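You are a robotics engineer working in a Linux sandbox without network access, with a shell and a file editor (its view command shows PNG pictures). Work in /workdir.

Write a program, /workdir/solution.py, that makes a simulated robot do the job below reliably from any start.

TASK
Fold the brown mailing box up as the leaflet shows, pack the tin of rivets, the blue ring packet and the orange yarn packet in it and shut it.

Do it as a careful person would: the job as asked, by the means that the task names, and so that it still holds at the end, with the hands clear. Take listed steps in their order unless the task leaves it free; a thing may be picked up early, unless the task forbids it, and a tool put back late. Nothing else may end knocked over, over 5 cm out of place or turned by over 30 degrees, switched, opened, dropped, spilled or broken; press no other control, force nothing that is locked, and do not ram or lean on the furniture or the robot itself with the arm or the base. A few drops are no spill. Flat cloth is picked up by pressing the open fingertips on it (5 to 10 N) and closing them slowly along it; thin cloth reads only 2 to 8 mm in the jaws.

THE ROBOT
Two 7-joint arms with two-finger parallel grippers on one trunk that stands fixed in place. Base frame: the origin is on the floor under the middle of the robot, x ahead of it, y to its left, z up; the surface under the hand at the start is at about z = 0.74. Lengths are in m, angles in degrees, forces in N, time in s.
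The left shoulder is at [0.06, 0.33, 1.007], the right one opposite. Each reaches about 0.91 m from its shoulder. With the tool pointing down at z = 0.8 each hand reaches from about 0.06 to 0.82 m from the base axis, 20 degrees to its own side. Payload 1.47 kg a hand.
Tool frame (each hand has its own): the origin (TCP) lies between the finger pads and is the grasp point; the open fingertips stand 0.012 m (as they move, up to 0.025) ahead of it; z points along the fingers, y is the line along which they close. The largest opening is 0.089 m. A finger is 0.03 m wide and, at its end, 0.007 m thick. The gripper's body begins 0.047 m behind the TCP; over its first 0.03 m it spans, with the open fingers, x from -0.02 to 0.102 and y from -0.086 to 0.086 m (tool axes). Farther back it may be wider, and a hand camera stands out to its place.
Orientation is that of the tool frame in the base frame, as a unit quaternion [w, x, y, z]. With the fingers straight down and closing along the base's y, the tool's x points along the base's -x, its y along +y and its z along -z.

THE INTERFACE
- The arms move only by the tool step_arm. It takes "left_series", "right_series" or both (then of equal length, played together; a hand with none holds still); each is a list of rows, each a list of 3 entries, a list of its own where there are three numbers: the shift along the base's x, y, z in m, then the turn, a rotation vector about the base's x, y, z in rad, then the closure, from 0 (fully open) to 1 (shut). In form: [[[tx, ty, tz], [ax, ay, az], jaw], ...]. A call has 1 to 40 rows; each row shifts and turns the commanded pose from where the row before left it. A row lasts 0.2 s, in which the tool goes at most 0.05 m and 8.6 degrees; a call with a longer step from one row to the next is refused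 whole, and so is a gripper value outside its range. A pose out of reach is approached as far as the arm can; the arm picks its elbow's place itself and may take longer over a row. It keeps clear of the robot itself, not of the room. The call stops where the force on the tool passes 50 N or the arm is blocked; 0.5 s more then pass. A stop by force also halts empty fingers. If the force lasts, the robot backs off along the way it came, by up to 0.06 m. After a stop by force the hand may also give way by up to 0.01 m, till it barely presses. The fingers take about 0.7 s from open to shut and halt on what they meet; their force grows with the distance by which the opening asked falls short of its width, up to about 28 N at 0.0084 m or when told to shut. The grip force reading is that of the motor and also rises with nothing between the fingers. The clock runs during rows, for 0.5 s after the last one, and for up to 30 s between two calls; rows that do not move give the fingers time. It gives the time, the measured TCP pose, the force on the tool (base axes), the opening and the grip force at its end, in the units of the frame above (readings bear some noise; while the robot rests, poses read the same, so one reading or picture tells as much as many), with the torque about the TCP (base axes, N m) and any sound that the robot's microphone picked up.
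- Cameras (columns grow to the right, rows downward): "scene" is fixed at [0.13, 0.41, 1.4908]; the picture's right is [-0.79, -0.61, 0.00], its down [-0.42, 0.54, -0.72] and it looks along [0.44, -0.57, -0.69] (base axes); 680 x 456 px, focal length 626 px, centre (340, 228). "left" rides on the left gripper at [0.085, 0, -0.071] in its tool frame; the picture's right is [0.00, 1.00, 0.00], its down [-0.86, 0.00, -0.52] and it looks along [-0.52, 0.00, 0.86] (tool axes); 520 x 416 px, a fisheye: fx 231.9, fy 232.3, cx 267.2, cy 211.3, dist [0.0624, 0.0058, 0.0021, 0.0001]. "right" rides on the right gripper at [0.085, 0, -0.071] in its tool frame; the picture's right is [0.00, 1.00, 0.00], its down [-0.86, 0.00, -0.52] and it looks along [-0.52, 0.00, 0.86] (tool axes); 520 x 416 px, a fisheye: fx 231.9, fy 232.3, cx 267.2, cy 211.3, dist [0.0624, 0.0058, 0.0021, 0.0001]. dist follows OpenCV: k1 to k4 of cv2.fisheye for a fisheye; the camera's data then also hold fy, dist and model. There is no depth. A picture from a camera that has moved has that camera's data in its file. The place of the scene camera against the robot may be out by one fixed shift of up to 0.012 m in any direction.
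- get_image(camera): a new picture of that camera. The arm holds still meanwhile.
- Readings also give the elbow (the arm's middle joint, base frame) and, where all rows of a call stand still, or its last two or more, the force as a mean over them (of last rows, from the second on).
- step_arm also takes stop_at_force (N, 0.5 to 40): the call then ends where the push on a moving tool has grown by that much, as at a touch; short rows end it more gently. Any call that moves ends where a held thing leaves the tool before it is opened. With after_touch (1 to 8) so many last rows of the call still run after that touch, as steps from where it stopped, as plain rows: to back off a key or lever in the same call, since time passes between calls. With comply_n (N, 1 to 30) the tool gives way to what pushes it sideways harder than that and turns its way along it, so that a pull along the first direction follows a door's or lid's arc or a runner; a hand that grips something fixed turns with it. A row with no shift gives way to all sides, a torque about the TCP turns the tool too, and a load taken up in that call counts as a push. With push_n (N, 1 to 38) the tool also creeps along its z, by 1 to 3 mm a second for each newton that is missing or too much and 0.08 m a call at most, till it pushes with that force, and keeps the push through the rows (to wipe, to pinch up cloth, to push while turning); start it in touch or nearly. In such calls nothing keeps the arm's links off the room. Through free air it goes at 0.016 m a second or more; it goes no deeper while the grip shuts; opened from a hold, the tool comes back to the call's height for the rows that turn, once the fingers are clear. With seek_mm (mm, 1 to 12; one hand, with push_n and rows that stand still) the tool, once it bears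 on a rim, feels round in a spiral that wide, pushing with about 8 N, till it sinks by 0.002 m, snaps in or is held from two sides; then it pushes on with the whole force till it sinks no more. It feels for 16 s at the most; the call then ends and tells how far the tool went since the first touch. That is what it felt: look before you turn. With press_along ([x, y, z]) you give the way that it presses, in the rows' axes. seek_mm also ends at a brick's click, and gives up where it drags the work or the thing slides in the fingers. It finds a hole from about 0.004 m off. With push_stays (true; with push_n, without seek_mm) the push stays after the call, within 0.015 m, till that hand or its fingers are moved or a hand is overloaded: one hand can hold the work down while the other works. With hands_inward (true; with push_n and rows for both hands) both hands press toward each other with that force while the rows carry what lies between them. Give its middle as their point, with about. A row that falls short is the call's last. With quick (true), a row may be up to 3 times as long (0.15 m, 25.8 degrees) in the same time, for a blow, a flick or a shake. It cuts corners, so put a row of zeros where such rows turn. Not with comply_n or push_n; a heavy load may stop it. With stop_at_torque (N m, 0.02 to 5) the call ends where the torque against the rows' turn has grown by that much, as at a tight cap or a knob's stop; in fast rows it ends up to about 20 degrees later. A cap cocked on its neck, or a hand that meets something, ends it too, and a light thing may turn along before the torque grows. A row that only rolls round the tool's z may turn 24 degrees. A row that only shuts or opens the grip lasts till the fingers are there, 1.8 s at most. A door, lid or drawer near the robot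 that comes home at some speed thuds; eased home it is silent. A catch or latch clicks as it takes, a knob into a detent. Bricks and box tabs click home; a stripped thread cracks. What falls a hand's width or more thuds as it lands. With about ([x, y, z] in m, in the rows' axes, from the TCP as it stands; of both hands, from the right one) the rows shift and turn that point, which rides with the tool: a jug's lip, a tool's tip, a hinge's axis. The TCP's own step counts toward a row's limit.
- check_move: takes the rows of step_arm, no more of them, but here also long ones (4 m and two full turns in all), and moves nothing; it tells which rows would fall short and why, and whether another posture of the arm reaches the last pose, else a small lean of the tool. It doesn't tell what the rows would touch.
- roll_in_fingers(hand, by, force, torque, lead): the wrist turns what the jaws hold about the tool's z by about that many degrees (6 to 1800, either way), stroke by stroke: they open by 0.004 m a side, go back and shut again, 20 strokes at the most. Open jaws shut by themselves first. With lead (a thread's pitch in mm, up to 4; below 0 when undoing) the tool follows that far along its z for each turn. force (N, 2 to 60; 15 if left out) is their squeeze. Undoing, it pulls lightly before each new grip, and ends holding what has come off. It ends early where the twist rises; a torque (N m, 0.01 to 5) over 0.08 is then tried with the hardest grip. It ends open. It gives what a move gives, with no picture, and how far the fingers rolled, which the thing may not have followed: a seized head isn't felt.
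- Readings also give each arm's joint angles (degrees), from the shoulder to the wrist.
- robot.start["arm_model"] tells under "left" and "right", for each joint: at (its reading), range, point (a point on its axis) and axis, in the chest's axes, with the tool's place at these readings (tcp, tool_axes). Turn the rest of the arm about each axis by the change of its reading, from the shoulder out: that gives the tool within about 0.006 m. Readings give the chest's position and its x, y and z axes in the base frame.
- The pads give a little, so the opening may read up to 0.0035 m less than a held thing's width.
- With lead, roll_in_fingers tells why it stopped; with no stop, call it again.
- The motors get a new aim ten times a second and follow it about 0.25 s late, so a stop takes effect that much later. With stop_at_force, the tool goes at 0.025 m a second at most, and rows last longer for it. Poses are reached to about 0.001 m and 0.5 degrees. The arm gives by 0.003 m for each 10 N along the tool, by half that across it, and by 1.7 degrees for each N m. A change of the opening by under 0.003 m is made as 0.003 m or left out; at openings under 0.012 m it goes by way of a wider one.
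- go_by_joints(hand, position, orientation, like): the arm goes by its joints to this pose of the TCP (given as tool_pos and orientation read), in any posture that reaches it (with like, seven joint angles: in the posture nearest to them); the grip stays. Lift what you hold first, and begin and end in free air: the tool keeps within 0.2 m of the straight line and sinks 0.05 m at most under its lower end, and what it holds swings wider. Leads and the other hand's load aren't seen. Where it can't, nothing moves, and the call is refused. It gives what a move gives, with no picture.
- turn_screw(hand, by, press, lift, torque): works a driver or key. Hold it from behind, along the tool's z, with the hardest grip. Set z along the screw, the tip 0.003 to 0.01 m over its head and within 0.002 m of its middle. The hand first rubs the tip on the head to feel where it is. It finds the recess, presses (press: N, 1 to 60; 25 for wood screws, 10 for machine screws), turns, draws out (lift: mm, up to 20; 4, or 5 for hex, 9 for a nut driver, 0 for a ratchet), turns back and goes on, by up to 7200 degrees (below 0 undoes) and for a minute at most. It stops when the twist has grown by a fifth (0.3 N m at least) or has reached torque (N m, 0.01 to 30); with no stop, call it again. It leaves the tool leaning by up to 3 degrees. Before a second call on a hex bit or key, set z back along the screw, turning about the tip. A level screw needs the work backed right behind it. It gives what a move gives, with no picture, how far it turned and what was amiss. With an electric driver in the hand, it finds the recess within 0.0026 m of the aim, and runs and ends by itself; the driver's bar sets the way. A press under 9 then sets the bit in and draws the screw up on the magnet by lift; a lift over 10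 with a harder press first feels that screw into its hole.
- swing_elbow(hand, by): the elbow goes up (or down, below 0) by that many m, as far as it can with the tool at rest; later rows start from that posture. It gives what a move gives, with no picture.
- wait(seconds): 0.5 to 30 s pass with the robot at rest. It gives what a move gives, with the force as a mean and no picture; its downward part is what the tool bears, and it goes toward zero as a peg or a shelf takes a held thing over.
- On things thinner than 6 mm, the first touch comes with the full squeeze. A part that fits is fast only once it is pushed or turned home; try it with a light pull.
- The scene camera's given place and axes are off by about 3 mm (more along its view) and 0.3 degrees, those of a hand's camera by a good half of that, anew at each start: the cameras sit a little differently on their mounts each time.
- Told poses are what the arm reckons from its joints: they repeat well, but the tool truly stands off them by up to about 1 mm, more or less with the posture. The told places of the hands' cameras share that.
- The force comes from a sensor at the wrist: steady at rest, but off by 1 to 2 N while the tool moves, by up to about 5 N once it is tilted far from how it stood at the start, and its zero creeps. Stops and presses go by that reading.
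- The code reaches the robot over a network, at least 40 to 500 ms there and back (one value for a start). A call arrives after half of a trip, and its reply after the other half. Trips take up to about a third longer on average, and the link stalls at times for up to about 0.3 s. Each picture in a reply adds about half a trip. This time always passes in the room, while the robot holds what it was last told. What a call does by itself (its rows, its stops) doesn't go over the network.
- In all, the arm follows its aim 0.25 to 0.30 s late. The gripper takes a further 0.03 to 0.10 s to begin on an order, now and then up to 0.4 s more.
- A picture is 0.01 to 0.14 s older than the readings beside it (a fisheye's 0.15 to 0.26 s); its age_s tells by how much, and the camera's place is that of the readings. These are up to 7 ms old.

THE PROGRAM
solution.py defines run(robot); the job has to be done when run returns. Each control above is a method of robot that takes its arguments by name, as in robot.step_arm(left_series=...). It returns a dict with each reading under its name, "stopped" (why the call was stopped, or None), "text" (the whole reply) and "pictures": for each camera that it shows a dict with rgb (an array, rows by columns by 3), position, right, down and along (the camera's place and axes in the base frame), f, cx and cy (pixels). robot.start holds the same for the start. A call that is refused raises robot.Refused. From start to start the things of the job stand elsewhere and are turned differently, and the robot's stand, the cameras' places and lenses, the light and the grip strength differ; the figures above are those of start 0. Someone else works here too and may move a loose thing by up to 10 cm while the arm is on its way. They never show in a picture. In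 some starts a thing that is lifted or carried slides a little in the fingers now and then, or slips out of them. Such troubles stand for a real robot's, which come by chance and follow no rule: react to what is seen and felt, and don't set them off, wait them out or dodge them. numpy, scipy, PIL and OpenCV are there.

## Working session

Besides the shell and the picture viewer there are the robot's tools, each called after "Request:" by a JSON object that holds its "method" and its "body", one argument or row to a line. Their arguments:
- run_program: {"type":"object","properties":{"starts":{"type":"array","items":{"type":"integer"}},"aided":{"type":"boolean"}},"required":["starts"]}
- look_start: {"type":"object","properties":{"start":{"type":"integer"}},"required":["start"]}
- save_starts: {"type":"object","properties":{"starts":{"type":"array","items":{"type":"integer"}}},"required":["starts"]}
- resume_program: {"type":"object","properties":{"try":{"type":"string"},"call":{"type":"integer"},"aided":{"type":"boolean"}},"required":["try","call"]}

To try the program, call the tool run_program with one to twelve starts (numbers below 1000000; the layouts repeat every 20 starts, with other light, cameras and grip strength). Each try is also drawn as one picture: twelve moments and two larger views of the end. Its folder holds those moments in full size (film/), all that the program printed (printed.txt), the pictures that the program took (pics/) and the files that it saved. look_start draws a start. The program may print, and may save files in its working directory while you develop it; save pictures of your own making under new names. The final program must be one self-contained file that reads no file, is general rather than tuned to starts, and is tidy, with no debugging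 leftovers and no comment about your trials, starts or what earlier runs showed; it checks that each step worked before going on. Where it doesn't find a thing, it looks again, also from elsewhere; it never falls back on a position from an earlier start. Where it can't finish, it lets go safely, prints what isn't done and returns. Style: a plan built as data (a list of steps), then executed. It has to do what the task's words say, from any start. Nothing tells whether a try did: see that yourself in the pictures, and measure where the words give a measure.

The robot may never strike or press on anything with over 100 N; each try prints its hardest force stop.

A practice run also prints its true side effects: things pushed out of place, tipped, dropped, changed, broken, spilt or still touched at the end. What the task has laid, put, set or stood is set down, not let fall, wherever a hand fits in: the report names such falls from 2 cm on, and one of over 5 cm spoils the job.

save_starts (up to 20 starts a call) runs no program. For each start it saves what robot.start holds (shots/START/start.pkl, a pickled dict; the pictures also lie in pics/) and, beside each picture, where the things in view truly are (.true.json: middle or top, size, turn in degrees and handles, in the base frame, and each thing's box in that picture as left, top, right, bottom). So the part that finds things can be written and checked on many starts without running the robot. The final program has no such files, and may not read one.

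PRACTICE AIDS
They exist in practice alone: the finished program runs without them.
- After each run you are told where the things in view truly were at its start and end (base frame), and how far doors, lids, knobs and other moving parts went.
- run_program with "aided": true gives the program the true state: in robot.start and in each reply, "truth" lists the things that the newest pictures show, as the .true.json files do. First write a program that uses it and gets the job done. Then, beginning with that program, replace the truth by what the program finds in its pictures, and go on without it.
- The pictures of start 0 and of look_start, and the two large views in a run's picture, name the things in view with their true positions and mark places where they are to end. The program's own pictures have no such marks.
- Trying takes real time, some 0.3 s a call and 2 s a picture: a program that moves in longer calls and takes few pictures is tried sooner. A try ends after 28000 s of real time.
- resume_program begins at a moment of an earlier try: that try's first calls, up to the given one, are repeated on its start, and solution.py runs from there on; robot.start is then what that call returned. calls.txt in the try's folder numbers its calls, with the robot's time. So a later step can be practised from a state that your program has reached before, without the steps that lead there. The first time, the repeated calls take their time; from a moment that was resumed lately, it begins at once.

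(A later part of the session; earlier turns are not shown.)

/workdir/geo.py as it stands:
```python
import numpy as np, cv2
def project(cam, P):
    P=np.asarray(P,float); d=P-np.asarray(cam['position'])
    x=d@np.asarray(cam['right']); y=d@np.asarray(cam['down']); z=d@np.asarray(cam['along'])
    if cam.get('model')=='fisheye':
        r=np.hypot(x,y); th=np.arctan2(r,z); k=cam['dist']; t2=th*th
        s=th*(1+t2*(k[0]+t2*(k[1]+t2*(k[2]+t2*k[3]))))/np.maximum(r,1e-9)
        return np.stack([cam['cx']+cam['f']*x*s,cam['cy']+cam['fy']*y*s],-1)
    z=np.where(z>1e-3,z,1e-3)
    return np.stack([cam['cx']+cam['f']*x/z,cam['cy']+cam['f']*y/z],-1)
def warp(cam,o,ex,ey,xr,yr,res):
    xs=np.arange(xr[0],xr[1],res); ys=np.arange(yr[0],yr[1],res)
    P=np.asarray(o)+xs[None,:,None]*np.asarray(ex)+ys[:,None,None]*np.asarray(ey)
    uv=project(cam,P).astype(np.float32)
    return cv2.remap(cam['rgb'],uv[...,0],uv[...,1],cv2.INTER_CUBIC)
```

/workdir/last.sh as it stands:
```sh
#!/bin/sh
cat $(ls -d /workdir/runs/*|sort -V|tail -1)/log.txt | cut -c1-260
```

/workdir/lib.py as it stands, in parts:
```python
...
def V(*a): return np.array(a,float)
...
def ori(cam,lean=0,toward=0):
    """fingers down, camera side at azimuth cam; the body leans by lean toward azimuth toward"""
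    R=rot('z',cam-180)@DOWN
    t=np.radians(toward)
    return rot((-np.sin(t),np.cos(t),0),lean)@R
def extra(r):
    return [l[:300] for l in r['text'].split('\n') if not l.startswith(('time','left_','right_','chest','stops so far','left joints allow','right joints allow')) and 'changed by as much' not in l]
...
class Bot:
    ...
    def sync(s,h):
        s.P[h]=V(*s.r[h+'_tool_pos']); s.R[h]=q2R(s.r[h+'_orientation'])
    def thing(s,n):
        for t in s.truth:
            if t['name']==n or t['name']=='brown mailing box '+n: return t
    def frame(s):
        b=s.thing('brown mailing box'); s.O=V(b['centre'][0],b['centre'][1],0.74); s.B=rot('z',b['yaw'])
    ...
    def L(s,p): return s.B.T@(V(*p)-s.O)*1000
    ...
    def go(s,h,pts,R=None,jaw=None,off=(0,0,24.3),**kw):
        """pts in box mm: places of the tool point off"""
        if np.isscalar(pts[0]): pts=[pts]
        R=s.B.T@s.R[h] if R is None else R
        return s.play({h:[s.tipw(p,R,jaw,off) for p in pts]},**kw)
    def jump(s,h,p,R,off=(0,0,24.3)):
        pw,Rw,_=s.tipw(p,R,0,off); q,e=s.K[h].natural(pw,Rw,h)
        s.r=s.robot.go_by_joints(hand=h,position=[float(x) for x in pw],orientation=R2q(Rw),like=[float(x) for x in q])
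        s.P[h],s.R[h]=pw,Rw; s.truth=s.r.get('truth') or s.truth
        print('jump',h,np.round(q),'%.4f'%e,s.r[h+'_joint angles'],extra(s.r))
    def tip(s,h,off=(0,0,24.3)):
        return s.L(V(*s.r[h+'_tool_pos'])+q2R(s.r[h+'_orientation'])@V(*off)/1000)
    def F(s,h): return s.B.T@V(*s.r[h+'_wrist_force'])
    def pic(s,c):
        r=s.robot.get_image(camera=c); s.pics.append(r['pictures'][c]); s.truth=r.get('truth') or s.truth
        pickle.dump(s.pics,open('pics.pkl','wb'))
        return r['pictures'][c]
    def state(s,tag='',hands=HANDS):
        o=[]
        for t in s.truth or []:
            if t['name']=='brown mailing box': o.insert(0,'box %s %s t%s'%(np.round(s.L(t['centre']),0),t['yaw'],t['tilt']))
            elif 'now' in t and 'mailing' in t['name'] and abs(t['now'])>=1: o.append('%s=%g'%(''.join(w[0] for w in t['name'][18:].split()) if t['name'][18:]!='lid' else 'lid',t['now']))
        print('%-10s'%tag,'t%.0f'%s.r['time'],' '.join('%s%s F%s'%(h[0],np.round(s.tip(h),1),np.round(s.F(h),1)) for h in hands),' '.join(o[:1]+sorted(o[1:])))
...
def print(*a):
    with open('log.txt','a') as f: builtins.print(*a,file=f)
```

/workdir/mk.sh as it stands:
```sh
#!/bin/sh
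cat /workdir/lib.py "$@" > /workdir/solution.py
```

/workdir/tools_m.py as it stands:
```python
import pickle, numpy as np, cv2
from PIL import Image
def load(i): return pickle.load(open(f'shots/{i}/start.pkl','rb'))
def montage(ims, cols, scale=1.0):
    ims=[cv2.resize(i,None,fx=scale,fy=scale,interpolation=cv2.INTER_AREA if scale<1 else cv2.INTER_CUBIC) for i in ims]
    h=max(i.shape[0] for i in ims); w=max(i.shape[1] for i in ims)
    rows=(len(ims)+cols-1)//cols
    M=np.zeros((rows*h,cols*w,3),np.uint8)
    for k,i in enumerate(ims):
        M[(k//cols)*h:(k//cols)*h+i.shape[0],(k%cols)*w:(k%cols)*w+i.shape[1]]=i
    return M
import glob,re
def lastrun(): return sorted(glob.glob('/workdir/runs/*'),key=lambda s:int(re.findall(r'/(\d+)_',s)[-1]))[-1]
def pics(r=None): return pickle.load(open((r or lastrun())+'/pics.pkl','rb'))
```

```bash
cd /workdir; ./last.sh
```

```text
jump right [ 29. -30.  -0. 154.  -0.  56. 119.] 0.0000 [25.7, -29.6, 2.8, 153.5, 1.8, 56.4, 117.1] []
jump left [  16.   25.   15.   98.   29.   55. -166.] 0.0000 [15.1, 25.7, 16.6, 98.4, 28.0, 55.0, -166.1] []
hold       t13 l[-32.5 -37.5   5. ] F[ 6.4 -5.1 20.7] r[170.3  29.8 150. ] F[-0.2 -0.2  0.1] box [-3.  3.  1.] -180.0 t0
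down       t16 l[-30.  -40.2   5.1] F[ 5.4 -4.  20.1] r[134.1  29.6   0.6] F[-0.5  0.   0.1] box [0. 0. 1.] -180.0 t0
edge 110.7 t24 l[-30.1 -40.    4.8] F[ 4.5 -3.2 19.4] r[119.3  29.4   2.9] F[ 2.4 -0.2  4.6] box [-1.  0.  1.] -180.0 t0
[112.7687929   29.38170975   2.88170975]
arc4       t25 r[117.3  29.7   3.6] F[-0.3  0.1  0. ] box [-1.  0.  1.] -180.0 t0
arc8       t26 r[117.2  30.    7.1] F[-0.3 -0.3 -0.3] box [-1.  0.  1.] -180.0 t0
arc12      t27 r[116.3  29.6  10. ] F[-0.3 -0.3 -0.7] box [-1.  0.  1.] -180.0 t0
down       t30 l[-29.3 -39.9   4.8] F[ 4.  -2.6 18.9] r[133.3  30.1   1.1] F[-0.6 -0.3 -0.2] box [0. 0. 1.] -180.0 t0
edge 101.8 t39 l[-29.8 -39.8   4.8] F[ 3.1 -2.  18.5] r[112.2  29.    3. ] F[ 4.5 -0.1  7.7] box [0. 0. 1.] -180.0 t0
[105.6687929   28.98170975   2.98170975]
arc4       t40 r[107.9  30.    3.3] F[-0.3 -0.1 -0.2] box [0. 0. 1.] -180.0 t0
arc8       t41 r[107.4  30.5   6.6] F[-0.1  0.3 -0.2] box [0. 0. 1.] -180.0 t0
arc12      t42 r[107.1  29.5   9.4] F[-0.2  0.2 -0.4] box [0. 0. 1.] -180.0 t0
down       t45 l[-30.  -39.7   4.9] F[ 3.4 -2.2 18.7] r[81.3 30.3 -6.3] F[-0.2  0.1 -0.1] box [0. 0. 1.] -180.0 t0
edge 111.6 t52 l[-30.1 -39.7   4.8] F[ 2.8 -1.6 18.2] r[68.1 29.6 -4.5] F[ 2.1 -0.6  4.3] box [-1.  0.  1.] -180.0 t0
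[113.48919333  29.57955353   3.1295794 ]
arc4       t53 r[65.2 30.1 -3.1] F[0.2 0.2 0.2] box [-1.  0.  1.] -180.0 t0
arc8       t54 r[64.2 29.5  0.7] F[-0.1  0.3 -0.3] box [-1.  0.  1.] -180.0 t0
arc12      t56 r[64.9 29.7  3.3] F[ 0.1  0.2 -0.4] box [-1.  0.  1.] -180.0 t0
down       t58 l[-29.2 -39.6   4.8] F[ 3.  -1.5 18.5] r[80.7 30.1 -5.9] F[-0.5  0.2 -0.1] box [0. 1. 1.] 180.0 t0
edge 94.5  t69 l[-29.3 -39.3   5.1] F[ 2.6 -1.2 18. ] r[53.4 29.2 -4.2] F[2.  0.1 3.9] box [0. 1. 1.] 180.0 t0
[98.74219511 29.17946754  3.30816195]
arc4       t70 r[48.1 30.4 -2.1] F[-0.5  0.2  0.4] box [0. 1. 1.] 180.0 t0
arc8       t71 r[47.8 30.1  0.3] F[-0.2 -0.2 -0.1] box [0. 1. 1.] 180.0 t0
arc12      t72 r[47.1 29.2  3.1] F[-0.8 -0.1 -0.3] box [0. 1. 1.] 180.0 t0
back       t74 r[78.9 30.2 27.3] F[-0.5  0.1  0. ] box [0. 1. 1.] 180.0 t0
over       t76 r[23.3 30.1 17.9] F[-0.1  0.3 -0.2] box [0. 1. 1.] 180.0 t0
back       t78 r[68.7 29.9 18.2] F[-0.5  0.1 -0.3] box [0. 1. 1.] 180.0 t0
over       t81 r[13.5 29.7 17.9] F[-0.4  0.2 -0.3] box [0. 1. 1.] 180.0 t0
back       t83 r[68.5 30.  17.9] F[-0.5  0.  -0.3] box [0. 1. 1.] 180.0 t0
over       t86 r[ 3.2 29.8 18.3] F[-0.3  0.3 -0.4] box [0. 1. 1.] 180.0 t0
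back       t88 r[69.  30.2 17.8] F[-0.3  0.1 -0.3] box [0. 1. 1.] 180.0 t0
over       t91 r[-6.9 29.7 18.2] F[-0.2  0.3 -0.2] box [0. 1. 1.] 180.0 t0
back       t94 r[68.7 30.2 18.1] F[-0.5  0.5 -0.6] box [0. 1. 1.] 180.0 t0
waited     t104 l[-29.6 -39.2   5.1] F[ 2.1 -0.8 17.8] r[68.7 30.2 18.1] F[-0.3  0.3 -0.5] box [0. 1. 1.] 180.0 t0
```

```bash
cd /workdir; cat > e1.py <<'E'
def run(robot):
    b=Bot(robot); b.frame()
    b.jump('right',(170,30,150),ori(90))
    Rh=ori(0,30,-110)
    b.jump('left',(-30,-100,150),Rh)
    b.go('left',[(-30,-40,120),(-30,-40,8)],Rh,1)
    b.go('left',(-30,-40,-9),step=0.002,still=1); b.state('hold')
    for mode,lean in (('pad',3),('pad',12),('out',0),('out',10)):
        b.frame(); print(mode,lean)
        if mode=='out': R=ori(90,lean,0); jaw=1; off=(0,-6,24.3)
        else: R=ori(90,lean,0); jaw=0; off=(0,44.4,12.3)
        if (R[:,1][0]>0)!=True: off=(0,-off[1],off[2])
        b.go('right',[(126,0,30),(126,0,5)],R,jaw,off=off,still=3)
        z=3
        while b.F('right')[2]<2 and z>-4:
            z-=1; b.go('right',(126,0,z),step=0.001,off=off)
        S=lambda:'%s%s'%(np.round(b.tip('right',off)[[0,2]],1),np.round(b.F('right')[[0,2]],1))
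        print('down',z,S())
        o=[]
        for x0 in range(122,110,-1):
            b.go('right',(x0,0,z),step=0.001,off=off); o.append('%d:'%x0+S())
            f=b.F('right')
            if f[0]-0.0*f[2]>7 or b.tip('right',off)[0]<117: break
        print(' '.join(o[:6]));print(' '.join(o[6:]))
        o=[]
        for th in (4,8,12,20,30,45,60,75,90):
            t=np.radians(th)
            b.go('right',(x0-45*(1-np.cos(t)),0,z+min(45*np.sin(t),34)),step=0.003,off=off); a=b.thing('right side')['now']; o.append('%d/%.1f:'%(th,a)+S())
            if th>=12 and a<th-12: break
        print(' '.join(o[:5]));print(' '.join(o[5:]))
        if th==90: break
    else: return
    b.pic('scene')
    b.go('right',(125,0,34),step=0.01,still=3,off=off); b.state('back',['right'])
    for x in (70,60,50,40):
        b.go('right',(x,0,25),step=0.01,still=2,off=off); b.state('over',['right'])
        b.go('right',(115,0,25),step=0.01,still=3,off=off); b.state('back',['right'])
    b.r=robot.wait(seconds=10); b.truth=b.r['truth']; b.state('waited')
    b.pic('scene')
E
./mk.sh e1.py
```

```text
(no output)
```

Request:
{"method": "run_program", "body": {
  "starts": [14],
  "aided": true
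}}

```text
start 14: the program ran to its end; ended at 86 s after 68 calls; force stops 0; side effects: spares box is still touched; picture: runs/011_start14/film.png
truly, at the start (base frame, m): brown mailing box middle [0.496, -0.154, 0.741], turned -180.0 degrees; tin of rivets middle [0.502, 0.196, 0.754], turned -89.0 degrees; brown mailing box inside top [0.496, -0.156, 0.743], turned -180.0 degrees; blue ring packet middle [0.582, 0.197, 0.754], turned -89.0 degrees; orange yarn packet middle [0.66, 0.198, 0.754], turned -89.0 degrees; brown mailing box right side middle [0.397, -0.155, 0.741], turned to -0.0 degrees (shut 90.0, open 0.0); brown mailing box right back ear middle [0.398, -0.253, 0.741], turned to 0.0 degrees (shut 90.0, open 0.0); brown mailing box back wall middle [0.497, -0.253, 0.741], turned to -0.0 degrees (shut 90.0, open 0.0); brown mailing box right front ear middle [0.396, -0.053, 0.741], turned to -0.0 degrees (shut 90.0, open 0.0); brown mailing box front wall middle [0.496, -0.055, 0.741], turned to -0.0 degrees (shut 90.0, open 0.0); brown mailing box wall top middle [0.495, -0.029, 0.741], turned to -0.0 degrees (shut 90.0, open 0.0); brown mailing box left side middle [0.595, -0.153, 0.741], turned to -0.0 degrees (shut 90.0, open 0.0); brown mailing box right lid wing middle [0.408, -0.351, 0.741], turned to 0.0 degrees (shut 90.0, open 0.0); brown mailing box inner wall middle [0.495, -0.003, 0.741], turned to 0.0 degrees (shut 90.0, open 0.0); brown mailing box left back ear middle [0.596, -0.252, 0.741], turned to 0.0 degrees (shut 90.0, open 0.0); brown mailing box lid middle [0.497, -0.347, 0.741], turned to 0.0 degrees (shut 90.0, open 0.0)
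truly, at the end (base frame, m): brown mailing box middle [0.505, -0.159, 0.741], turned -178.0 degrees; tin of rivets middle [0.502, 0.196, 0.754], turned -89.0 degrees; brown mailing box inside top [0.505, -0.161, 0.743], turned -178.0 degrees; blue ring packet middle [0.582, 0.197, 0.754], turned -89.0 degrees; orange yarn packet middle [0.66, 0.198, 0.754], turned -89.0 degrees; brown mailing box right side middle [0.406, -0.163, 0.741], turned to -0.0 degrees (shut 90.0, open 0.0); brown mailing box front wall middle [0.501, -0.06, 0.742], turned to 0.1 degrees (shut 90.0, open 0.0); brown mailing box wall top middle [0.5, -0.034, 0.742], turned to -0.0 degrees (shut 90.0, open 0.0); brown mailing box left front ear middle [0.599, -0.053, 0.742], turned to 0.1 degrees (shut 90.0, open 0.0); brown mailing box left side middle [0.604, -0.155, 0.742], turned to 1.4 degrees (shut 90.0, open 0.0); brown mailing box inner wall middle [0.499, -0.008, 0.742], turned to -0.0 degrees (shut 90.0, open 0.0); brown mailing box right back ear middle [0.41, -0.262, 0.742], turned to 0.1 degrees (shut 90.0, open 0.0); brown mailing box right front ear middle [0.402, -0.061, 0.742], turned to 0.1 degrees (shut 90.0, open 0.0); brown mailing box back wall middle [0.509, -0.258, 0.741], turned to 0.0 degrees (shut 90.0, open 0.0); brown mailing box left back ear middle [0.608, -0.253, 0.742], turned to 0.0 degrees (shut 90.0, open 0.0); brown mailing box right lid wing middle [0.424, -0.359, 0.742], turned to -0.0 degrees (shut 90.0, open 0.0)
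truly, parts that move: brown mailing box right side turns from 90 (shut) to 0 (open) degrees: -0 at the start, -0.1 to 14.6 on the way, -0 at the end; brown mailing box right back ear turns from 90 (shut) to 0 (open) degrees: 0 at the start, 0 to 0.1 on the way, 0.1 at the end; brown mailing box back wall turns from 90 (shut) to 0 (open) degrees: -0 at the start, -0 to 0.5 on the way, 0 at the end; brown mailing box right front ear turns from 90 (shut) to 0 (open) degrees: -0 at the start, -0 to 0.1 on the way, 0.1 at the end; brown mailing box front wall turns from 90 (shut) to 0 (open) degrees: -0 at the start, -0 to 0.1 on the way, 0.1 at the end; brown mailing box wall top turns from 90 (shut) to 0 (open) degrees: -0 at the start, -0 to -0 on the way, -0 at the end; brown mailing box left side turns from 90 (shut) to 0 (open) degrees: -0 at the start, -0 to 1.4 on the way, 1.4 at the end; brown mailing box right lid wing turns from 90 (shut) to 0 (open) degrees: 0 at the start, 0 to 0 on the way, -0 at the end
```

```bash
cd /workdir; ./last.sh
```

```text
jump right [ 29. -30.  -0. 154.  -0.  56. 119.] 0.0000 [26.7, -29.9, 1.9, 153.8, 1.3, 56.0, 117.7] []
jump left [  16.   25.   15.   98.   29.   55. -166.] 0.0000 [14.9, 25.5, 16.8, 98.5, 27.6, 54.9, -165.9] []
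hold       t12 l[-32.9 -38.    4.8] F[ 6.2 -5.2 20.1] r[170.4  30.  150.1] F[-0.1 -0.2  0. ] box [-3.  2.  1.] -180.0 t0
pad 3
down -2 [125.5   0.2][0.1 3.8]
122:[124.1   0.1][3.4 5.7] 121:[123.5   0.2][3.4 5.9] 120:[122.1   0.1][3.3 5.6] 119:[120.9   0.2][3.6 5.8] 118:[120.7   0.2][3.7 5.7] 117:[120.5   0.2][6.6 6.8]
116:[120.   -0.1][7.8 5.8]
4/0.1:[119.2   0.3][ 4.4 -0.4] 8/3.4:[118.6   3. ][ 3.7 -1.4] 12/6.6:[118.5   5.3][ 3.3 -2.3] 20/-0.0:[113.   13.6][-0.2 -0.5]

pad 12
down -1 [127.2   0. ][1.2 4.4]
122:[124.8   0.9][4.  8.7] 121:[123.7   1. ][3.7 6.3] 120:[123.1   0.9][4.6 8.8] 119:[121.8   1. ][3.4 6.4] 118:[121.3   0.7][4.7 8.9] 117:[120.4   1.1][5.3 7.3]
116:[120.3   1. ][6.4 7.7] 115:[120.1   1. ][8.3 8.9]
4/0.0:[119.4   1.1][6.9 2.2] 8/2.4:[118.7   2.9][ 5.1 -1.1] 12/5.8:[118.6   5.7][ 5.5 -1.9] 20/11.9:[117.   11.2][ 5.3 -2.8] 30/14.6:[115.1  17.5][ 6.9 -2.5]

out 0
down -1 [125.4   0.3][0.1 2.6]
122:[122.3   0.1][1.5 2.7] 121:[121.7   0.3][2.3 3.6] 120:[121.6   0.3][4.  4.1] 119:[121.4   0.3][5.4 5. ] 118:[121.1   0.2][6.9 5.5] 117:[120.9   0.1][9.3 6.9]

4/0.1:[120.4   0.1][ 5.7 -0.3] 8/3.0:[120.3   2.5][ 5.8 -1.1] 12/6.3:[119.9   5. ][ 5.4 -1.7] 20/-0.0:[113.6  13.9][-0.6 -0.2]

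out 10
down 1 [125.6   1.9][0.1 2.4]
122:[122.   2.][1.6 3.3] 121:[120.8   2.1][1.7 3.4] 120:[119.7   2.5][3.3 6.3] 119:[118.5   2.8][3.6 6.6] 118:[118.4   2.8][3.4 6.6] 117:[117.3   3.4][4.1 7.8]
116:[116.2   3.3][5.2 9.3]
4/-0.0:[115.3   4.2][-0.3  0.2] 8/-0.0:[114.2   7.2][-0.3 -0.1] 12/-0.0:[114.1   9.7][-0.3 -0.2] 20/-0.0:[113.   16.2][-0.4 -0.5]
```

```bash
cd /workdir
cat > e1.py <<'E'
def tipz(g): return float(np.interp(g,[0,22,44,58,88.8],[24.3,24.8,23.3,21,12.3]))
def run(robot):
    b=Bot(robot); b.frame()
    b.jump('right',(170,30,150),ori(90))
    Rh=ori(0,35,-110)
    b.jump('left',(-30,-100,150),Rh)
    b.go('left',[(0,-40,120),(0,-40,8)],Rh,1)
    b.go('left',(0,-40,-9),step=0.002,still=1); b.state('hold')
    b.frame()
    gap=30; jaw=1-gap/88.8; off=(0,gap/2,tipz(gap)); R=ori(90,10,0)
    if (R[:,1][0]>0)!=True: off=(0,-off[1],off[2])
    Y=35
    b.go('right',[(126,Y,30),(126,Y,5)],R,jaw,off=off,still=3); print(b.r['right_finger_gap'])
    z=-0.5
    b.go('right',(126,Y,z),step=0.001,off=off)
    S=lambda:'%s%s'%(np.round(b.tip('right',off)[[0,2]],1),np.round(b.F('right')[[0,2]],1))
    print(S()); x0=115
    b.go('right',(x0,Y,z),step=0.001,off=off); print(S())
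    for th in (4,8,12,20,30,40,50,60,75,90):
        t=np.radians(th)
        b.go('right',(x0-45*(1-np.cos(t)),Y,z+min(45*np.sin(t),30)),ori(90,10+min(th,20)*0.5-max(0,th-45)*0.4,0),step=0.003,off=off); a=b.thing('right side')['now']; print('%d/%.1f:'%(th,a)+S(),b.thing('brown mailing box')['tilt'],np.round(b.F('left')))
        if th>=12 and a<th-20: return
    b.pic('scene')
    b.go('right',(95,Y,30),step=0.004,still=3,off=off); b.state('back',['right'])
    for x in (68,62,56,50):
        b.go('right',(x,Y,30),step=0.004,still=2,off=off); b.state('over',['right'])
        b.go('right',(92,Y,30),step=0.004,still=3,off=off); b.state('back',['right'])
    b.r=robot.wait(seconds=20); b.truth=b.r['truth']; b.state('waited')
    b.pic('scene')
E
./mk.sh e1.py
```

```text
(no output)
```

Request:
{"method": "run_program", "body": {
  "starts": [14],
  "aided": true
}}

```text
start 14: the program ran to its end; ended at 25 s after 12 calls; force stops 0; side effects: spares box is still touched; picture: runs/012_start14/film.png
truly, at the start (base frame, m): brown mailing box middle [0.496, -0.154, 0.741], turned -180.0 degrees; tin of rivets middle [0.502, 0.196, 0.754], turned -89.0 degrees; brown mailing box inside top [0.496, -0.156, 0.743], turned -180.0 degrees; blue ring packet middle [0.582, 0.197, 0.754], turned -89.0 degrees; orange yarn packet middle [0.66, 0.198, 0.754], turned -89.0 degrees; brown mailing box right side middle [0.397, -0.155, 0.741], turned to -0.0 degrees (shut 90.0, open 0.0); brown mailing box right back ear middle [0.398, -0.253, 0.741], turned to 0.0 degrees (shut 90.0, open 0.0); brown mailing box back wall middle [0.497, -0.253, 0.741], turned to -0.0 degrees (shut 90.0, open 0.0); brown mailing box right front ear middle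 [0.396, -0.053, 0.741], turned to -0.0 degrees (shut 90.0, open 0.0); brown mailing box front wall middle [0.496, -0.055, 0.741], turned to -0.0 degrees (shut 90.0, open 0.0); brown mailing box wall top middle [0.495, -0.029, 0.741], turned to -0.0 degrees (shut 90.0, open 0.0); brown mailing box left side middle [0.595, -0.153, 0.741], turned to -0.0 degrees (shut 90.0, open 0.0); brown mailing box right lid wing middle [0.408, -0.351, 0.741], turned to 0.0 degrees (shut 90.0, open 0.0); brown mailing box inner wall middle [0.495, -0.003, 0.741], turned to 0.0 degrees (shut 90.0, open 0.0); brown mailing box left back ear middle [0.596, -0.252, 0.741], turned to 0.0 degrees (shut 90.0, open 0.0); brown mailing box lid middle [0.497, -0.347, 0.741], turned to 0.0 degrees (shut 90.0, open 0.0)
truly, at the end (base frame, m): brown mailing box middle [0.5, -0.157, 0.741], turned -179.0 degrees; tin of rivets middle [0.502, 0.196, 0.754], turned -89.0 degrees; brown mailing box inside top [0.5, -0.159, 0.743], turned -179.0 degrees; blue ring packet middle [0.582, 0.197, 0.754], turned -89.0 degrees; orange yarn packet middle [0.66, 0.198, 0.754], turned -89.0 degrees; brown mailing box front wall middle [0.499, -0.058, 0.741], turned to 0.0 degrees (shut 90.0, open 0.0); brown mailing box right side middle [0.401, -0.158, 0.741], turned to 0.0 degrees (shut 90.0, open 0.0); brown mailing box wall top middle [0.499, -0.032, 0.742], turned to -0.0 degrees (shut 90.0, open 0.0); brown mailing box right back ear middle [0.403, -0.257, 0.742], turned to 0.1 degrees (shut 90.0, open 0.0); brown mailing box inner wall middle [0.498, -0.006, 0.742], turned to -0.0 degrees (shut 90.0, open 0.0); brown mailing box left front ear middle [0.598, -0.054, 0.742], turned to 0.0 degrees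 (shut 90.0, open 0.0); brown mailing box left side middle [0.599, -0.156, 0.742], turned to 0.1 degrees (shut 90.0, open 0.0); brown mailing box right front ear middle [0.4, -0.056, 0.741], turned to 0.0 degrees (shut 90.0, open 0.0); brown mailing box back wall middle [0.501, -0.256, 0.741], turned to 0.0 degrees (shut 90.0, open 0.0); brown mailing box right lid wing middle [0.414, -0.354, 0.742], turned to 0.0 degrees (shut 90.0, open 0.0); brown mailing box left back ear middle [0.6, -0.254, 0.742], turned to 0.0 degrees (shut 90.0, open 0.0)
truly, parts that move: brown mailing box right side turns from 90 (shut) to 0 (open) degrees: -0 at the start, -0 to 6.4 on the way, 0 at the end; brown mailing box right back ear turns from 90 (shut) to 0 (open) degrees: 0 at the start, 0 to 0.1 on the way, 0.1 at the end; brown mailing box back wall turns from 90 (shut) to 0 (open) degrees: -0 at the start, -0 to -0 on the way, 0 at the end; brown mailing box right front ear turns from 90 (shut) to 0 (open) degrees: -0 at the start, -0 to -0 on the way, 0 at the end; brown mailing box front wall turns from 90 (shut) to 0 (open) degrees: -0 at the start, -0 to -0 on the way, 0 at the end; brown mailing box wall top turns from 90 (shut) to 0 (open) degrees: -0 at the start, -0 to -0 on the way, -0 at the end; brown mailing box left side turns from 90 (shut) to 0 (open) degrees: -0 at the start, -0 to 0.1 on the way, 0.1 at the end; brown mailing box right lid wing turns from 90 (shut) to 0 (open) degrees: 0 at the start, 0 to 0 on the way, 0 at the end
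```

```bash
cd /workdir; ./last.sh
```

```text
jump right [ 29. -30.  -0. 154.  -0.  56. 119.] 0.0000 [25.7, -29.6, 2.8, 153.5, 1.8, 56.4, 117.1] []
jump left [  16.   26.   14.   99.   35.   56. -172.] 0.0000 [15.7, 25.8, 13.9, 99.1, 35.3, 56.0, -172.2] []
hold       t13 l[ -2.1 -37.9   5.6] F[ 6.4 -5.9 23.8] r[170.2  29.7 150.1] F[-0.  -0.2 -0.5] box [-2.  2.  1.] -180.0 t0
0.0295
[126.1   1.4][0.8 5.3]
[119.6   1.5][ 9.9 13.2]
4/0.3:[119.1   1.7][5.1 2.4] 0 [ 4. -4. 22.]
8/3.3:[118.3   4.1][ 3.5 -1.5] 0 [ 3. -3. 22.]
12/6.4:[117.8   6.8][ 3.8 -2.2] 0 [ 3. -3. 22.]
20/0.0:[113.   15.1][-0.4 -0.3] 0 [ 3. -3. 22.]
30/0.0:[109.2  22.8][-0.3 -0.3] 0 [ 3. -3. 22.]
```

```bash
cd /workdir; python3 - <<'E'
s=open('e1.py').read()
s=s.replace("z=-0.5","z=0").replace("x0=115","x0=117").replace("x0-45*(1-np.cos(t)),Y","x0-np.interp(th,[0,4,8,20,45],[0,4,7,7,2])-45*(1-np.cos(t)),Y").replace("Y=35","Y=20").replace("(0,-40,","(0,-30,")
open('e1.py','w').write(s)
E
./mk.sh e1.py
```

```text
(no output)
```

Request:
{"method": "run_program", "body": {
  "starts": [14],
  "aided": true
}}

```text
start 14: the program ran to its end; ended at 25 s after 12 calls; force stops 0; side effects: spares box is still touched; picture: runs/013_start14/film.png
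truly, at the start (base frame, m): brown mailing box middle [0.496, -0.154, 0.741], turned -180.0 degrees; tin of rivets middle [0.502, 0.196, 0.754], turned -89.0 degrees; brown mailing box inside top [0.496, -0.156, 0.743], turned -180.0 degrees; blue ring packet middle [0.582, 0.197, 0.754], turned -89.0 degrees; orange yarn packet middle [0.66, 0.198, 0.754], turned -89.0 degrees; brown mailing box right side middle [0.397, -0.155, 0.741], turned to -0.0 degrees (shut 90.0, open 0.0); brown mailing box right back ear middle [0.398, -0.253, 0.741], turned to 0.0 degrees (shut 90.0, open 0.0); brown mailing box back wall middle [0.497, -0.253, 0.741], turned to -0.0 degrees (shut 90.0, open 0.0); brown mailing box right front ear middle [0.396, -0.053, 0.741], turned to -0.0 degrees (shut 90.0, open 0.0); brown mailing box front wall middle [0.496, -0.055, 0.741], turned to -0.0 degrees (shut 90.0, open 0.0); brown mailing box wall top middle [0.495, -0.029, 0.741], turned to -0.0 degrees (shut 90.0, open 0.0); brown mailing box left side middle [0.595, -0.153, 0.741], turned to -0.0 degrees (shut 90.0, open 0.0); brown mailing box right lid wing middle [0.408, -0.351, 0.741], turned to 0.0 degrees (shut 90.0, open 0.0); brown mailing box inner wall middle [0.495, -0.003, 0.741], turned to 0.0 degrees (shut 90.0, open 0.0); brown mailing box left back ear middle [0.596, -0.252, 0.741], turned to 0.0 degrees (shut 90.0, open 0.0); brown mailing box lid middle [0.497, -0.347, 0.741], turned to 0.0 degrees (shut 90.0, open 0.0)
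truly, at the end (base frame, m): brown mailing box middle [0.503, -0.157, 0.741], turned -179.0 degrees; tin of rivets middle [0.502, 0.196, 0.754], turned -89.0 degrees; brown mailing box inside top [0.503, -0.159, 0.743], turned -179.0 degrees; blue ring packet middle [0.582, 0.197, 0.754], turned -89.0 degrees; orange yarn packet middle [0.66, 0.198, 0.754], turned -89.0 degrees; brown mailing box right side middle [0.404, -0.159, 0.742], turned to 0.3 degrees (shut 90.0, open 0.0); brown mailing box front wall middle [0.501, -0.058, 0.742], turned to 0.1 degrees (shut 90.0, open 0.0); brown mailing box wall top middle [0.501, -0.032, 0.742], turned to -0.0 degrees (shut 90.0, open 0.0); brown mailing box right back ear middle [0.407, -0.258, 0.742], turned to 0.1 degrees (shut 90.0, open 0.0); brown mailing box left side middle [0.603, -0.155, 0.741], turned to 0.0 degrees (shut 90.0, open 0.0); brown mailing box inner wall middle [0.5, -0.007, 0.742], turned to -0.0 degrees (shut 90.0, open 0.0); brown mailing box left front ear middle [0.6, -0.053, 0.742], turned to 0.0 degrees (shut 90.0, open 0.0); brown mailing box right front ear middle [0.402, -0.058, 0.742], turned to 0.0 degrees (shut 90.0, open 0.0); brown mailing box back wall middle [0.505, -0.256, 0.741], turned to 0.0 degrees (shut 90.0, open 0.0); brown mailing box left back ear middle [0.604, -0.254, 0.742], turned to 0.0 degrees (shut 90.0, open 0.0); brown mailing box right lid wing middle [0.418, -0.355, 0.742], turned to -0.0 degrees (shut 90.0, open 0.0)
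truly, parts that move: brown mailing box right side turns from 90 (shut) to 0 (open) degrees: -0 at the start, -0 to 12 on the way, 0.3 at the end; brown mailing box right back ear turns from 90 (shut) to 0 (open) degrees: 0 at the start, 0 to 0.1 on the way, 0.1 at the end; brown mailing box back wall turns from 90 (shut) to 0 (open) degrees: -0 at the start, -0 to -0 on the way, 0 at the end; brown mailing box right front ear turns from 90 (shut) to 0 (open) degrees: -0 at the start, -0 to -0 on the way, 0 at the end; brown mailing box front wall turns from 90 (shut) to 0 (open) degrees: -0 at the start, -0 to 0.1 on the way, 0.1 at the end; brown mailing box wall top turns from 90 (shut) to 0 (open) degrees: -0 at the start, -0 to -0 on the way, -0 at the end; brown mailing box left side turns from 90 (shut) to 0 (open) degrees: -0 at the start, -0 to -0 on the way, 0 at the end; brown mailing box right lid wing turns from 90 (shut) to 0 (open) degrees: 0 at the start, 0 to 0 on the way, -0 at the end
```

```bash
cd /workdir; ./last.sh
```

```text
jump right [ 29. -30.  -0. 154.  -0.  56. 119.] 0.0000 [25.4, -29.8, 3.5, 153.6, 1.8, 56.2, 117.4] []
jump left [  16.   26.   14.   99.   35.   56. -172.] 0.0000 [15.8, 25.9, 13.6, 98.8, 35.2, 56.4, -172.2] []
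hold       t12 l[ -2.1 -27.6   5.6] F[ 6.1 -6.3 23.5] r[170.3  29.4 150.3] F[-0.3 -0.3 -0.2] box [-2.  2.  1.] -180.0 t0
0.0295
[126.    1.8][1.1 2.9]
[120.    1.5][6.6 6.3]
4/0.3:[117.4   2. ][6.5 2. ] 0 [ 2. -3. 21.]
8/1.2:[115.6   2.7][ 7.6 -0.8] 0 [-0. -1. 20.]
12/4.8:[115.    5.7][ 7.4 -1.3] 0 [-1. -1. 20.]
20/12.0:[113.4  11.3][ 7.8 -2.2] 0 [-1. -1. 19.]
30/0.3:[106.3  22.7][-0.3 -0.1] 0 [-1. -0. 19.]
```

```bash
cd /workdir; cat > e1.py <<'E'
def tipz(g): return float(np.interp(g,[0,22,44,58,88.8],[24.3,24.8,23.3,21,12.3]))
def run(robot):
    b=Bot(robot); b.frame()
    b.jump('right',(170,30,150),ori(90))
    Rh=ori(0,35,-110)
    b.jump('left',(-30,-100,150),Rh)
    b.go('left',[(0,-30,120),(0,-30,8)],Rh,1)
    b.go('left',(0,-30,-12),step=0.003,still=1); b.state('hold')
    b.frame()
    jaw=1; off=(0,-6,24.3); R=ori(90,0,0)
    if (R[:,1][0]>0)!=True: off=(0,-off[1],off[2])
    Y=15
    b.go('right',[(125,Y,30),(125,Y,5)],R,jaw,off=off,still=3)
    z=-0.7
    b.go('right',(125,Y,z),step=0.001,off=off)
    S=lambda:'%s%s'%(np.round(b.tip('right',off)[[0,2]],1),np.round(b.F('right')[[0,2]],1))
    print(S()); x0=116
    b.go('right',(x0,Y,z),step=0.002,off=off); print(S())
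    def arc(t0,t1,n,N):
        a=np.radians((t0+t1)/2); rows=[]
        T=np.radians(np.linspace(t0,t1,n+1)); P=np.c_[np.cos(T),0*T,np.sin(T)]*0.045@b.B.T
        rows=[[list(map(float,d)),[0,0,0],1] for d in np.diff(P,axis=0)]
        b.r=robot.step_arm(right_series=rows,push_n=N,press_along=list(map(float,b.B@V(-np.cos(a),0,-np.sin(a))))); b.truth=b.r['truth']; b.sync('right')
        print(t1,b.thing('right side')['now'],S(),b.thing('brown mailing box')['tilt'],np.round(b.F('left')),extra(b.r),b.r['time'])
    arc(0,12,4,12); arc(12,24,3,14); arc(24,36,3,14); arc(36,48,3,14)
    p=b.tip('right',off)
    b.go('right',p+V(20,0,10),R,off=off,step=0.004,still=2); b.state('release')
    a0=b.thing('right side')['now']
    if a0<12: return
    b.frame()
    b.go('right',[(130,Y,30),(130,Y,10)],R,off=off)
    for x,z in ((121,12),(112,20),(100,28),(90,30),(82,30)):
        b.go('right',(x,Y,z),R,off=off,step=0.004); print(x,b.thing('right side')['now'],S())
    b.pic('scene')
    b.go('right',(115,Y,30),step=0.005,still=3,off=off); b.state('back',['right'])
    for x in (72,64,56,50):
        b.go('right',(x,Y,28),step=0.005,still=2,off=off); b.state('over',['right'])
        b.go('right',(110,Y,28),step=0.005,still=3,off=off); b.state('back',['right'])
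    b.r=robot.wait(seconds=20); b.truth=b.r['truth']; b.state('waited')
    b.pic('scene')
E
./mk.sh e1.py
```

```text
(no output)
```

Request:
{"method": "run_program", "body": {
  "starts": [14],
  "aided": true
}}

```text
start 14: the program ran to its end; ended at 25 s after 12 calls; force stops 0; side effects: spares box is still touched; picture: runs/014_start14/film.png
truly, at the start (base frame, m): brown mailing box middle [0.496, -0.154, 0.741], turned -180.0 degrees; tin of rivets middle [0.502, 0.196, 0.754], turned -89.0 degrees; brown mailing box inside top [0.496, -0.156, 0.743], turned -180.0 degrees; blue ring packet middle [0.582, 0.197, 0.754], turned -89.0 degrees; orange yarn packet middle [0.66, 0.198, 0.754], turned -89.0 degrees; brown mailing box right side middle [0.397, -0.155, 0.741], turned to -0.0 degrees (shut 90.0, open 0.0); brown mailing box right back ear middle [0.398, -0.253, 0.741], turned to 0.0 degrees (shut 90.0, open 0.0); brown mailing box back wall middle [0.497, -0.253, 0.741], turned to -0.0 degrees (shut 90.0, open 0.0); brown mailing box right front ear middle [0.396, -0.053, 0.741], turned to -0.0 degrees (shut 90.0, open 0.0); brown mailing box front wall middle [0.496, -0.055, 0.741], turned to -0.0 degrees (shut 90.0, open 0.0); brown mailing box wall top middle [0.495, -0.029, 0.741], turned to -0.0 degrees (shut 90.0, open 0.0); brown mailing box left side middle [0.595, -0.153, 0.741], turned to -0.0 degrees (shut 90.0, open 0.0); brown mailing box right lid wing middle [0.408, -0.351, 0.741], turned to 0.0 degrees (shut 90.0, open 0.0); brown mailing box inner wall middle [0.495, -0.003, 0.741], turned to 0.0 degrees (shut 90.0, open 0.0); brown mailing box left back ear middle [0.596, -0.252, 0.741],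 turned to 0.0 degrees (shut 90.0, open 0.0); brown mailing box lid middle [0.497, -0.347, 0.741], turned to 0.0 degrees (shut 90.0, open 0.0)
truly, at the end (base frame, m): brown mailing box middle [0.507, -0.158, 0.741], turned -179.0 degrees; tin of rivets middle [0.502, 0.196, 0.754], turned -89.0 degrees; brown mailing box inside top [0.507, -0.16, 0.743], turned -179.0 degrees; blue ring packet middle [0.582, 0.197, 0.754], turned -89.0 degrees; orange yarn packet middle [0.66, 0.198, 0.754], turned -89.0 degrees; brown mailing box right side middle [0.408, -0.161, 0.741], turned to 0.0 degrees (shut 90.0, open 0.0); brown mailing box front wall middle [0.505, -0.059, 0.742], turned to 0.1 degrees (shut 90.0, open 0.0); brown mailing box wall top middle [0.504, -0.033, 0.742], turned to -0.0 degrees (shut 90.0, open 0.0); brown mailing box right back ear middle [0.411, -0.259, 0.742], turned to 0.1 degrees (shut 90.0, open 0.0); brown mailing box left side middle [0.606, -0.156, 0.742], turned to 0.1 degrees (shut 90.0, open 0.0); brown mailing box inner wall middle [0.504, -0.008, 0.742], turned to -0.0 degrees (shut 90.0, open 0.0); brown mailing box left front ear middle [0.604, -0.054, 0.742], turned to 0.1 degrees (shut 90.0, open 0.0); brown mailing box right front ear middle [0.406, -0.059, 0.742], turned to 0.0 degrees (shut 90.0, open 0.0); brown mailing box back wall middle [0.51, -0.258, 0.741], turned to 0.0 degrees (shut 90.0, open 0.0); brown mailing box left back ear middle [0.608, -0.255, 0.742], turned to 0.1 degrees (shut 90.0, open 0.0); brown mailing box right lid wing middle [0.423, -0.357, 0.742], turned to -0.0 degrees (shut 90.0, open 0.0)
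truly, parts that move: brown mailing box right side turns from 90 (shut) to 0 (open) degrees: -0 at the start, -0 to 13 on the way, 0 at the end; brown mailing box right back ear turns from 90 (shut) to 0 (open) degrees: 0 at the start, 0 to 0.2 on the way, 0.1 at the end; brown mailing box back wall turns from 90 (shut) to 0 (open) degrees: -0 at the start, -0 to -0 on the way, 0 at the end; brown mailing box right front ear turns from 90 (shut) to 0 (open) degrees: -0 at the start, -0 to -0 on the way, 0 at the end; brown mailing box front wall turns from 90 (shut) to 0 (open) degrees: -0 at the start, -0 to 0.1 on the way, 0.1 at the end; brown mailing box wall top turns from 90 (shut) to 0 (open) degrees: -0 at the start, -0 to -0 on the way, -0 at the end; brown mailing box left side turns from 90 (shut) to 0 (open) degrees: -0 at the start, -0 to 0.1 on the way, 0.1 at the end; brown mailing box right lid wing turns from 90 (shut) to 0 (open) degrees: 0 at the start, 0 to 0 on the way, -0 at the end
```

```bash
cd /workdir; ./last.sh
```

```text
jump right [ 29. -30.  -0. 154.  -0.  56. 119.] 0.0000 [26.5, -29.7, 2.0, 153.6, 1.3, 56.1, 117.7] []
jump left [  16.   26.   14.   99.   35.   56. -172.] 0.0000 [15.8, 25.7, 13.7, 99.2, 35.4, 55.9, -172.4] []
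hold       t12 l[ -2.5 -27.3   5.5] F[ 7.7 -7.6 28. ] r[170.2  29.8 150. ] F[-0.1 -0.3 -0.2] box [-3.  3.  1.] -180.0 t0
[125.8   0.1][0.1 1.7]
[120.1   0.1][7.5 6. ]
12 5.0 [117.    4.3][ 7.7 -1.5] 0 [ 1. -2. 24.] [] 18.9
24 13.0 [111.6  10.6][10.4 -1.7] 0 [-2. -1. 22.] [] 20.2
36 0.0 [93.4 20.1][-0.2 -0.3] 0 [-3. -0. 22.] [] 21.4
48 0.0 [78.8 19.5][-0.7 -1.1] 0 [-2. -1. 23.] [] 22.7
release    t25 l[ -7.2 -29.1   5.4] F[-2.9 -0.4 22.2] r[105.4  14.6  30.9] F[-0.2 -0.1 -0.5] box [-8.  1.  1.] -179.0 t0
```

```bash
cd /workdir; cat > e1.py <<'E'
def tipz(g): return float(np.interp(g,[0,22,44,58,88.8],[24.3,24.8,23.3,21,12.3]))
def run(robot):
    b=Bot(robot); b.frame()
    b.jump('right',(170,30,150),ori(90))
    Rh=ori(0,35,-110)
    b.jump('left',(-30,-100,150),Rh)
    b.go('left',[(0,-30,120),(0,-30,8)],Rh,1)
    b.go('left',(0,-30,-12),step=0.003,still=1); b.state('hold')
    for mode,NN in (('pad',11),('out',12),('pad',15)):
        b.frame(); print(mode,NN)
        if mode=='out': R=ori(90,0,0); jaw=1; off=(0,-6,24.3)
        else: R=ori(90,5,0); jaw=0.3; off=(0,31,tipz(62))
        if (R[:,1][0]>0)!=True: off=(0,-off[1],off[2])
        Y=0
        b.go('right',[(125,Y,30),(125,Y,5)],R,jaw,off=off,still=3)
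        z=-0.7
        b.go('right',(125,Y,z),step=0.001,off=off)
        S=lambda:'%s%s'%(np.round(b.tip('right',off)[[0,2]],1),np.round(b.F('right')[[0,2]],1))
        print(S()); c=V(116,Y,z)
        b.go('right',c,step=0.002,off=off); print(S())
        for k in range(22):
            a=b.thing('right side')['now']; t=np.radians(a); F=b.F('right'); er=V(np.cos(t),0,np.sin(t)); et=V(-np.sin(t),0,np.cos(t))
            N=F@er; print('  %.1f'%a,S(),'N%.1f T%.1f'%(N,-F@et),'edge z %.1f'%(45*np.sin(t)),'box',np.round(b.L(b.thing('brown mailing box')['centre'])),b.thing('left side')['now'])
            if k>2 and N<1 or a>50: break
            c=c+et*(2.5 if a<30 else 4)-er*np.clip((min(NN,7+a*0.6)-N)*0.7,-2,2.5)
            b.go('right',c,off=off)
        if a>50: break
    else: return
    p=b.tip('right',off)
    b.go('right',p+V(20,0,10),R,off=off,step=0.004,still=2); b.state('release')
E
./mk.sh e1.py
```

```text
(no output)
```

Request:
{"method": "run_program", "body": {
  "starts": [14],
  "aided": true
}}

```text
start 14: the program ran to its end; ended at 34 s after 24 calls; force stops 0; side effects: spares box is still touched; picture: runs/015_start14/film.png
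truly, at the start (base frame, m): brown mailing box middle [0.496, -0.154, 0.741], turned -180.0 degrees; tin of rivets middle [0.502, 0.196, 0.754], turned -89.0 degrees; brown mailing box inside top [0.496, -0.156, 0.743], turned -180.0 degrees; blue ring packet middle [0.582, 0.197, 0.754], turned -89.0 degrees; orange yarn packet middle [0.66, 0.198, 0.754], turned -89.0 degrees; brown mailing box right side middle [0.397, -0.155, 0.741], turned to -0.0 degrees (shut 90.0, open 0.0); brown mailing box right back ear middle [0.398, -0.253, 0.741], turned to 0.0 degrees (shut 90.0, open 0.0); brown mailing box back wall middle [0.497, -0.253, 0.741], turned to -0.0 degrees (shut 90.0, open 0.0); brown mailing box right front ear middle [0.396, -0.053, 0.741], turned to -0.0 degrees (shut 90.0, open 0.0); brown mailing box front wall middle [0.496, -0.055, 0.741], turned to -0.0 degrees (shut 90.0, open 0.0); brown mailing box wall top middle [0.495, -0.029, 0.741], turned to -0.0 degrees (shut 90.0, open 0.0); brown mailing box left side middle [0.595, -0.153, 0.741], turned to -0.0 degrees (shut 90.0, open 0.0); brown mailing box right lid wing middle [0.408, -0.351, 0.741], turned to 0.0 degrees (shut 90.0, open 0.0); brown mailing box inner wall middle [0.495, -0.003, 0.741], turned to 0.0 degrees (shut 90.0, open 0.0); brown mailing box left back ear middle [0.596, -0.252, 0.741], turned to 0.0 degrees (shut 90.0, open 0.0); brown mailing box lid middle [0.497, -0.347, 0.741], turned to 0.0 degrees (shut 90.0, open 0.0)
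truly, at the end (base frame, m): brown mailing box middle [0.507, -0.158, 0.741], turned -179.0 degrees; tin of rivets middle [0.502, 0.196, 0.754], turned -89.0 degrees; brown mailing box inside top [0.507, -0.159, 0.743], turned -179.0 degrees; blue ring packet middle [0.582, 0.197, 0.754], turned -89.0 degrees; orange yarn packet middle [0.66, 0.198, 0.754], turned -89.0 degrees; brown mailing box right side middle [0.41, -0.159, 0.751], turned to 24.9 degrees (shut 90.0, open 0.0); brown mailing box front wall middle [0.506, -0.059, 0.742], turned to 0.0 degrees (shut 90.0, open 0.0); brown mailing box wall top middle [0.505, -0.033, 0.742], turned to -0.0 degrees (shut 90.0, open 0.0); brown mailing box left side middle [0.607, -0.156, 0.742], turned to 0.1 degrees (shut 90.0, open 0.0); brown mailing box inner wall middle [0.505, -0.007, 0.742], turned to -0.0 degrees (shut 90.0, open 0.0); brown mailing box left front ear middle [0.605, -0.054, 0.742], turned to 0.1 degrees (shut 90.0, open 0.0); brown mailing box right back ear middle [0.412, -0.258, 0.751], turned to 0.1 degrees (shut 90.0, open 0.0); brown mailing box right front ear middle [0.409, -0.058, 0.751], turned to 0.0 degrees (shut 90.0, open 0.0); brown mailing box back wall middle [0.509, -0.257, 0.741], turned to 0.0 degrees (shut 90.0, open 0.0); brown mailing box left back ear middle [0.608, -0.255, 0.742], turned to 0.1 degrees (shut 90.0, open 0.0); brown mailing box right lid wing middle [0.422, -0.355, 0.742], turned to 0.0 degrees (shut 90.0, open 0.0)
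truly, parts that move: brown mailing box right side turns from 90 (shut) to 0 (open) degrees: -0 at the start, -0 to 56.7 on the way, 24.9 at the end; brown mailing box right back ear turns from 90 (shut) to 0 (open) degrees: 0 at the start, 0 to 0.1 on the way, 0.1 at the end; brown mailing box back wall turns from 90 (shut) to 0 (open) degrees: -0 at the start, -0 to 0.1 on the way, 0 at the end; brown mailing box right front ear turns from 90 (shut) to 0 (open) degrees: -0 at the start, -0 to -0 on the way, 0 at the end; brown mailing box front wall turns from 90 (shut) to 0 (open) degrees: -0 at the start, -0 to -0 on the way, 0 at the end; brown mailing box wall top turns from 90 (shut) to 0 (open) degrees: -0 at the start, -0 to -0 on the way, -0 at the end; brown mailing box left side turns from 90 (shut) to 0 (open) degrees: -0 at the start, -0 to 0.1 on the way, 0.1 at the end; brown mailing box right lid wing turns from 90 (shut) to 0 (open) degrees: 0 at the start, 0 to 0 on the way, 0 at the end
```

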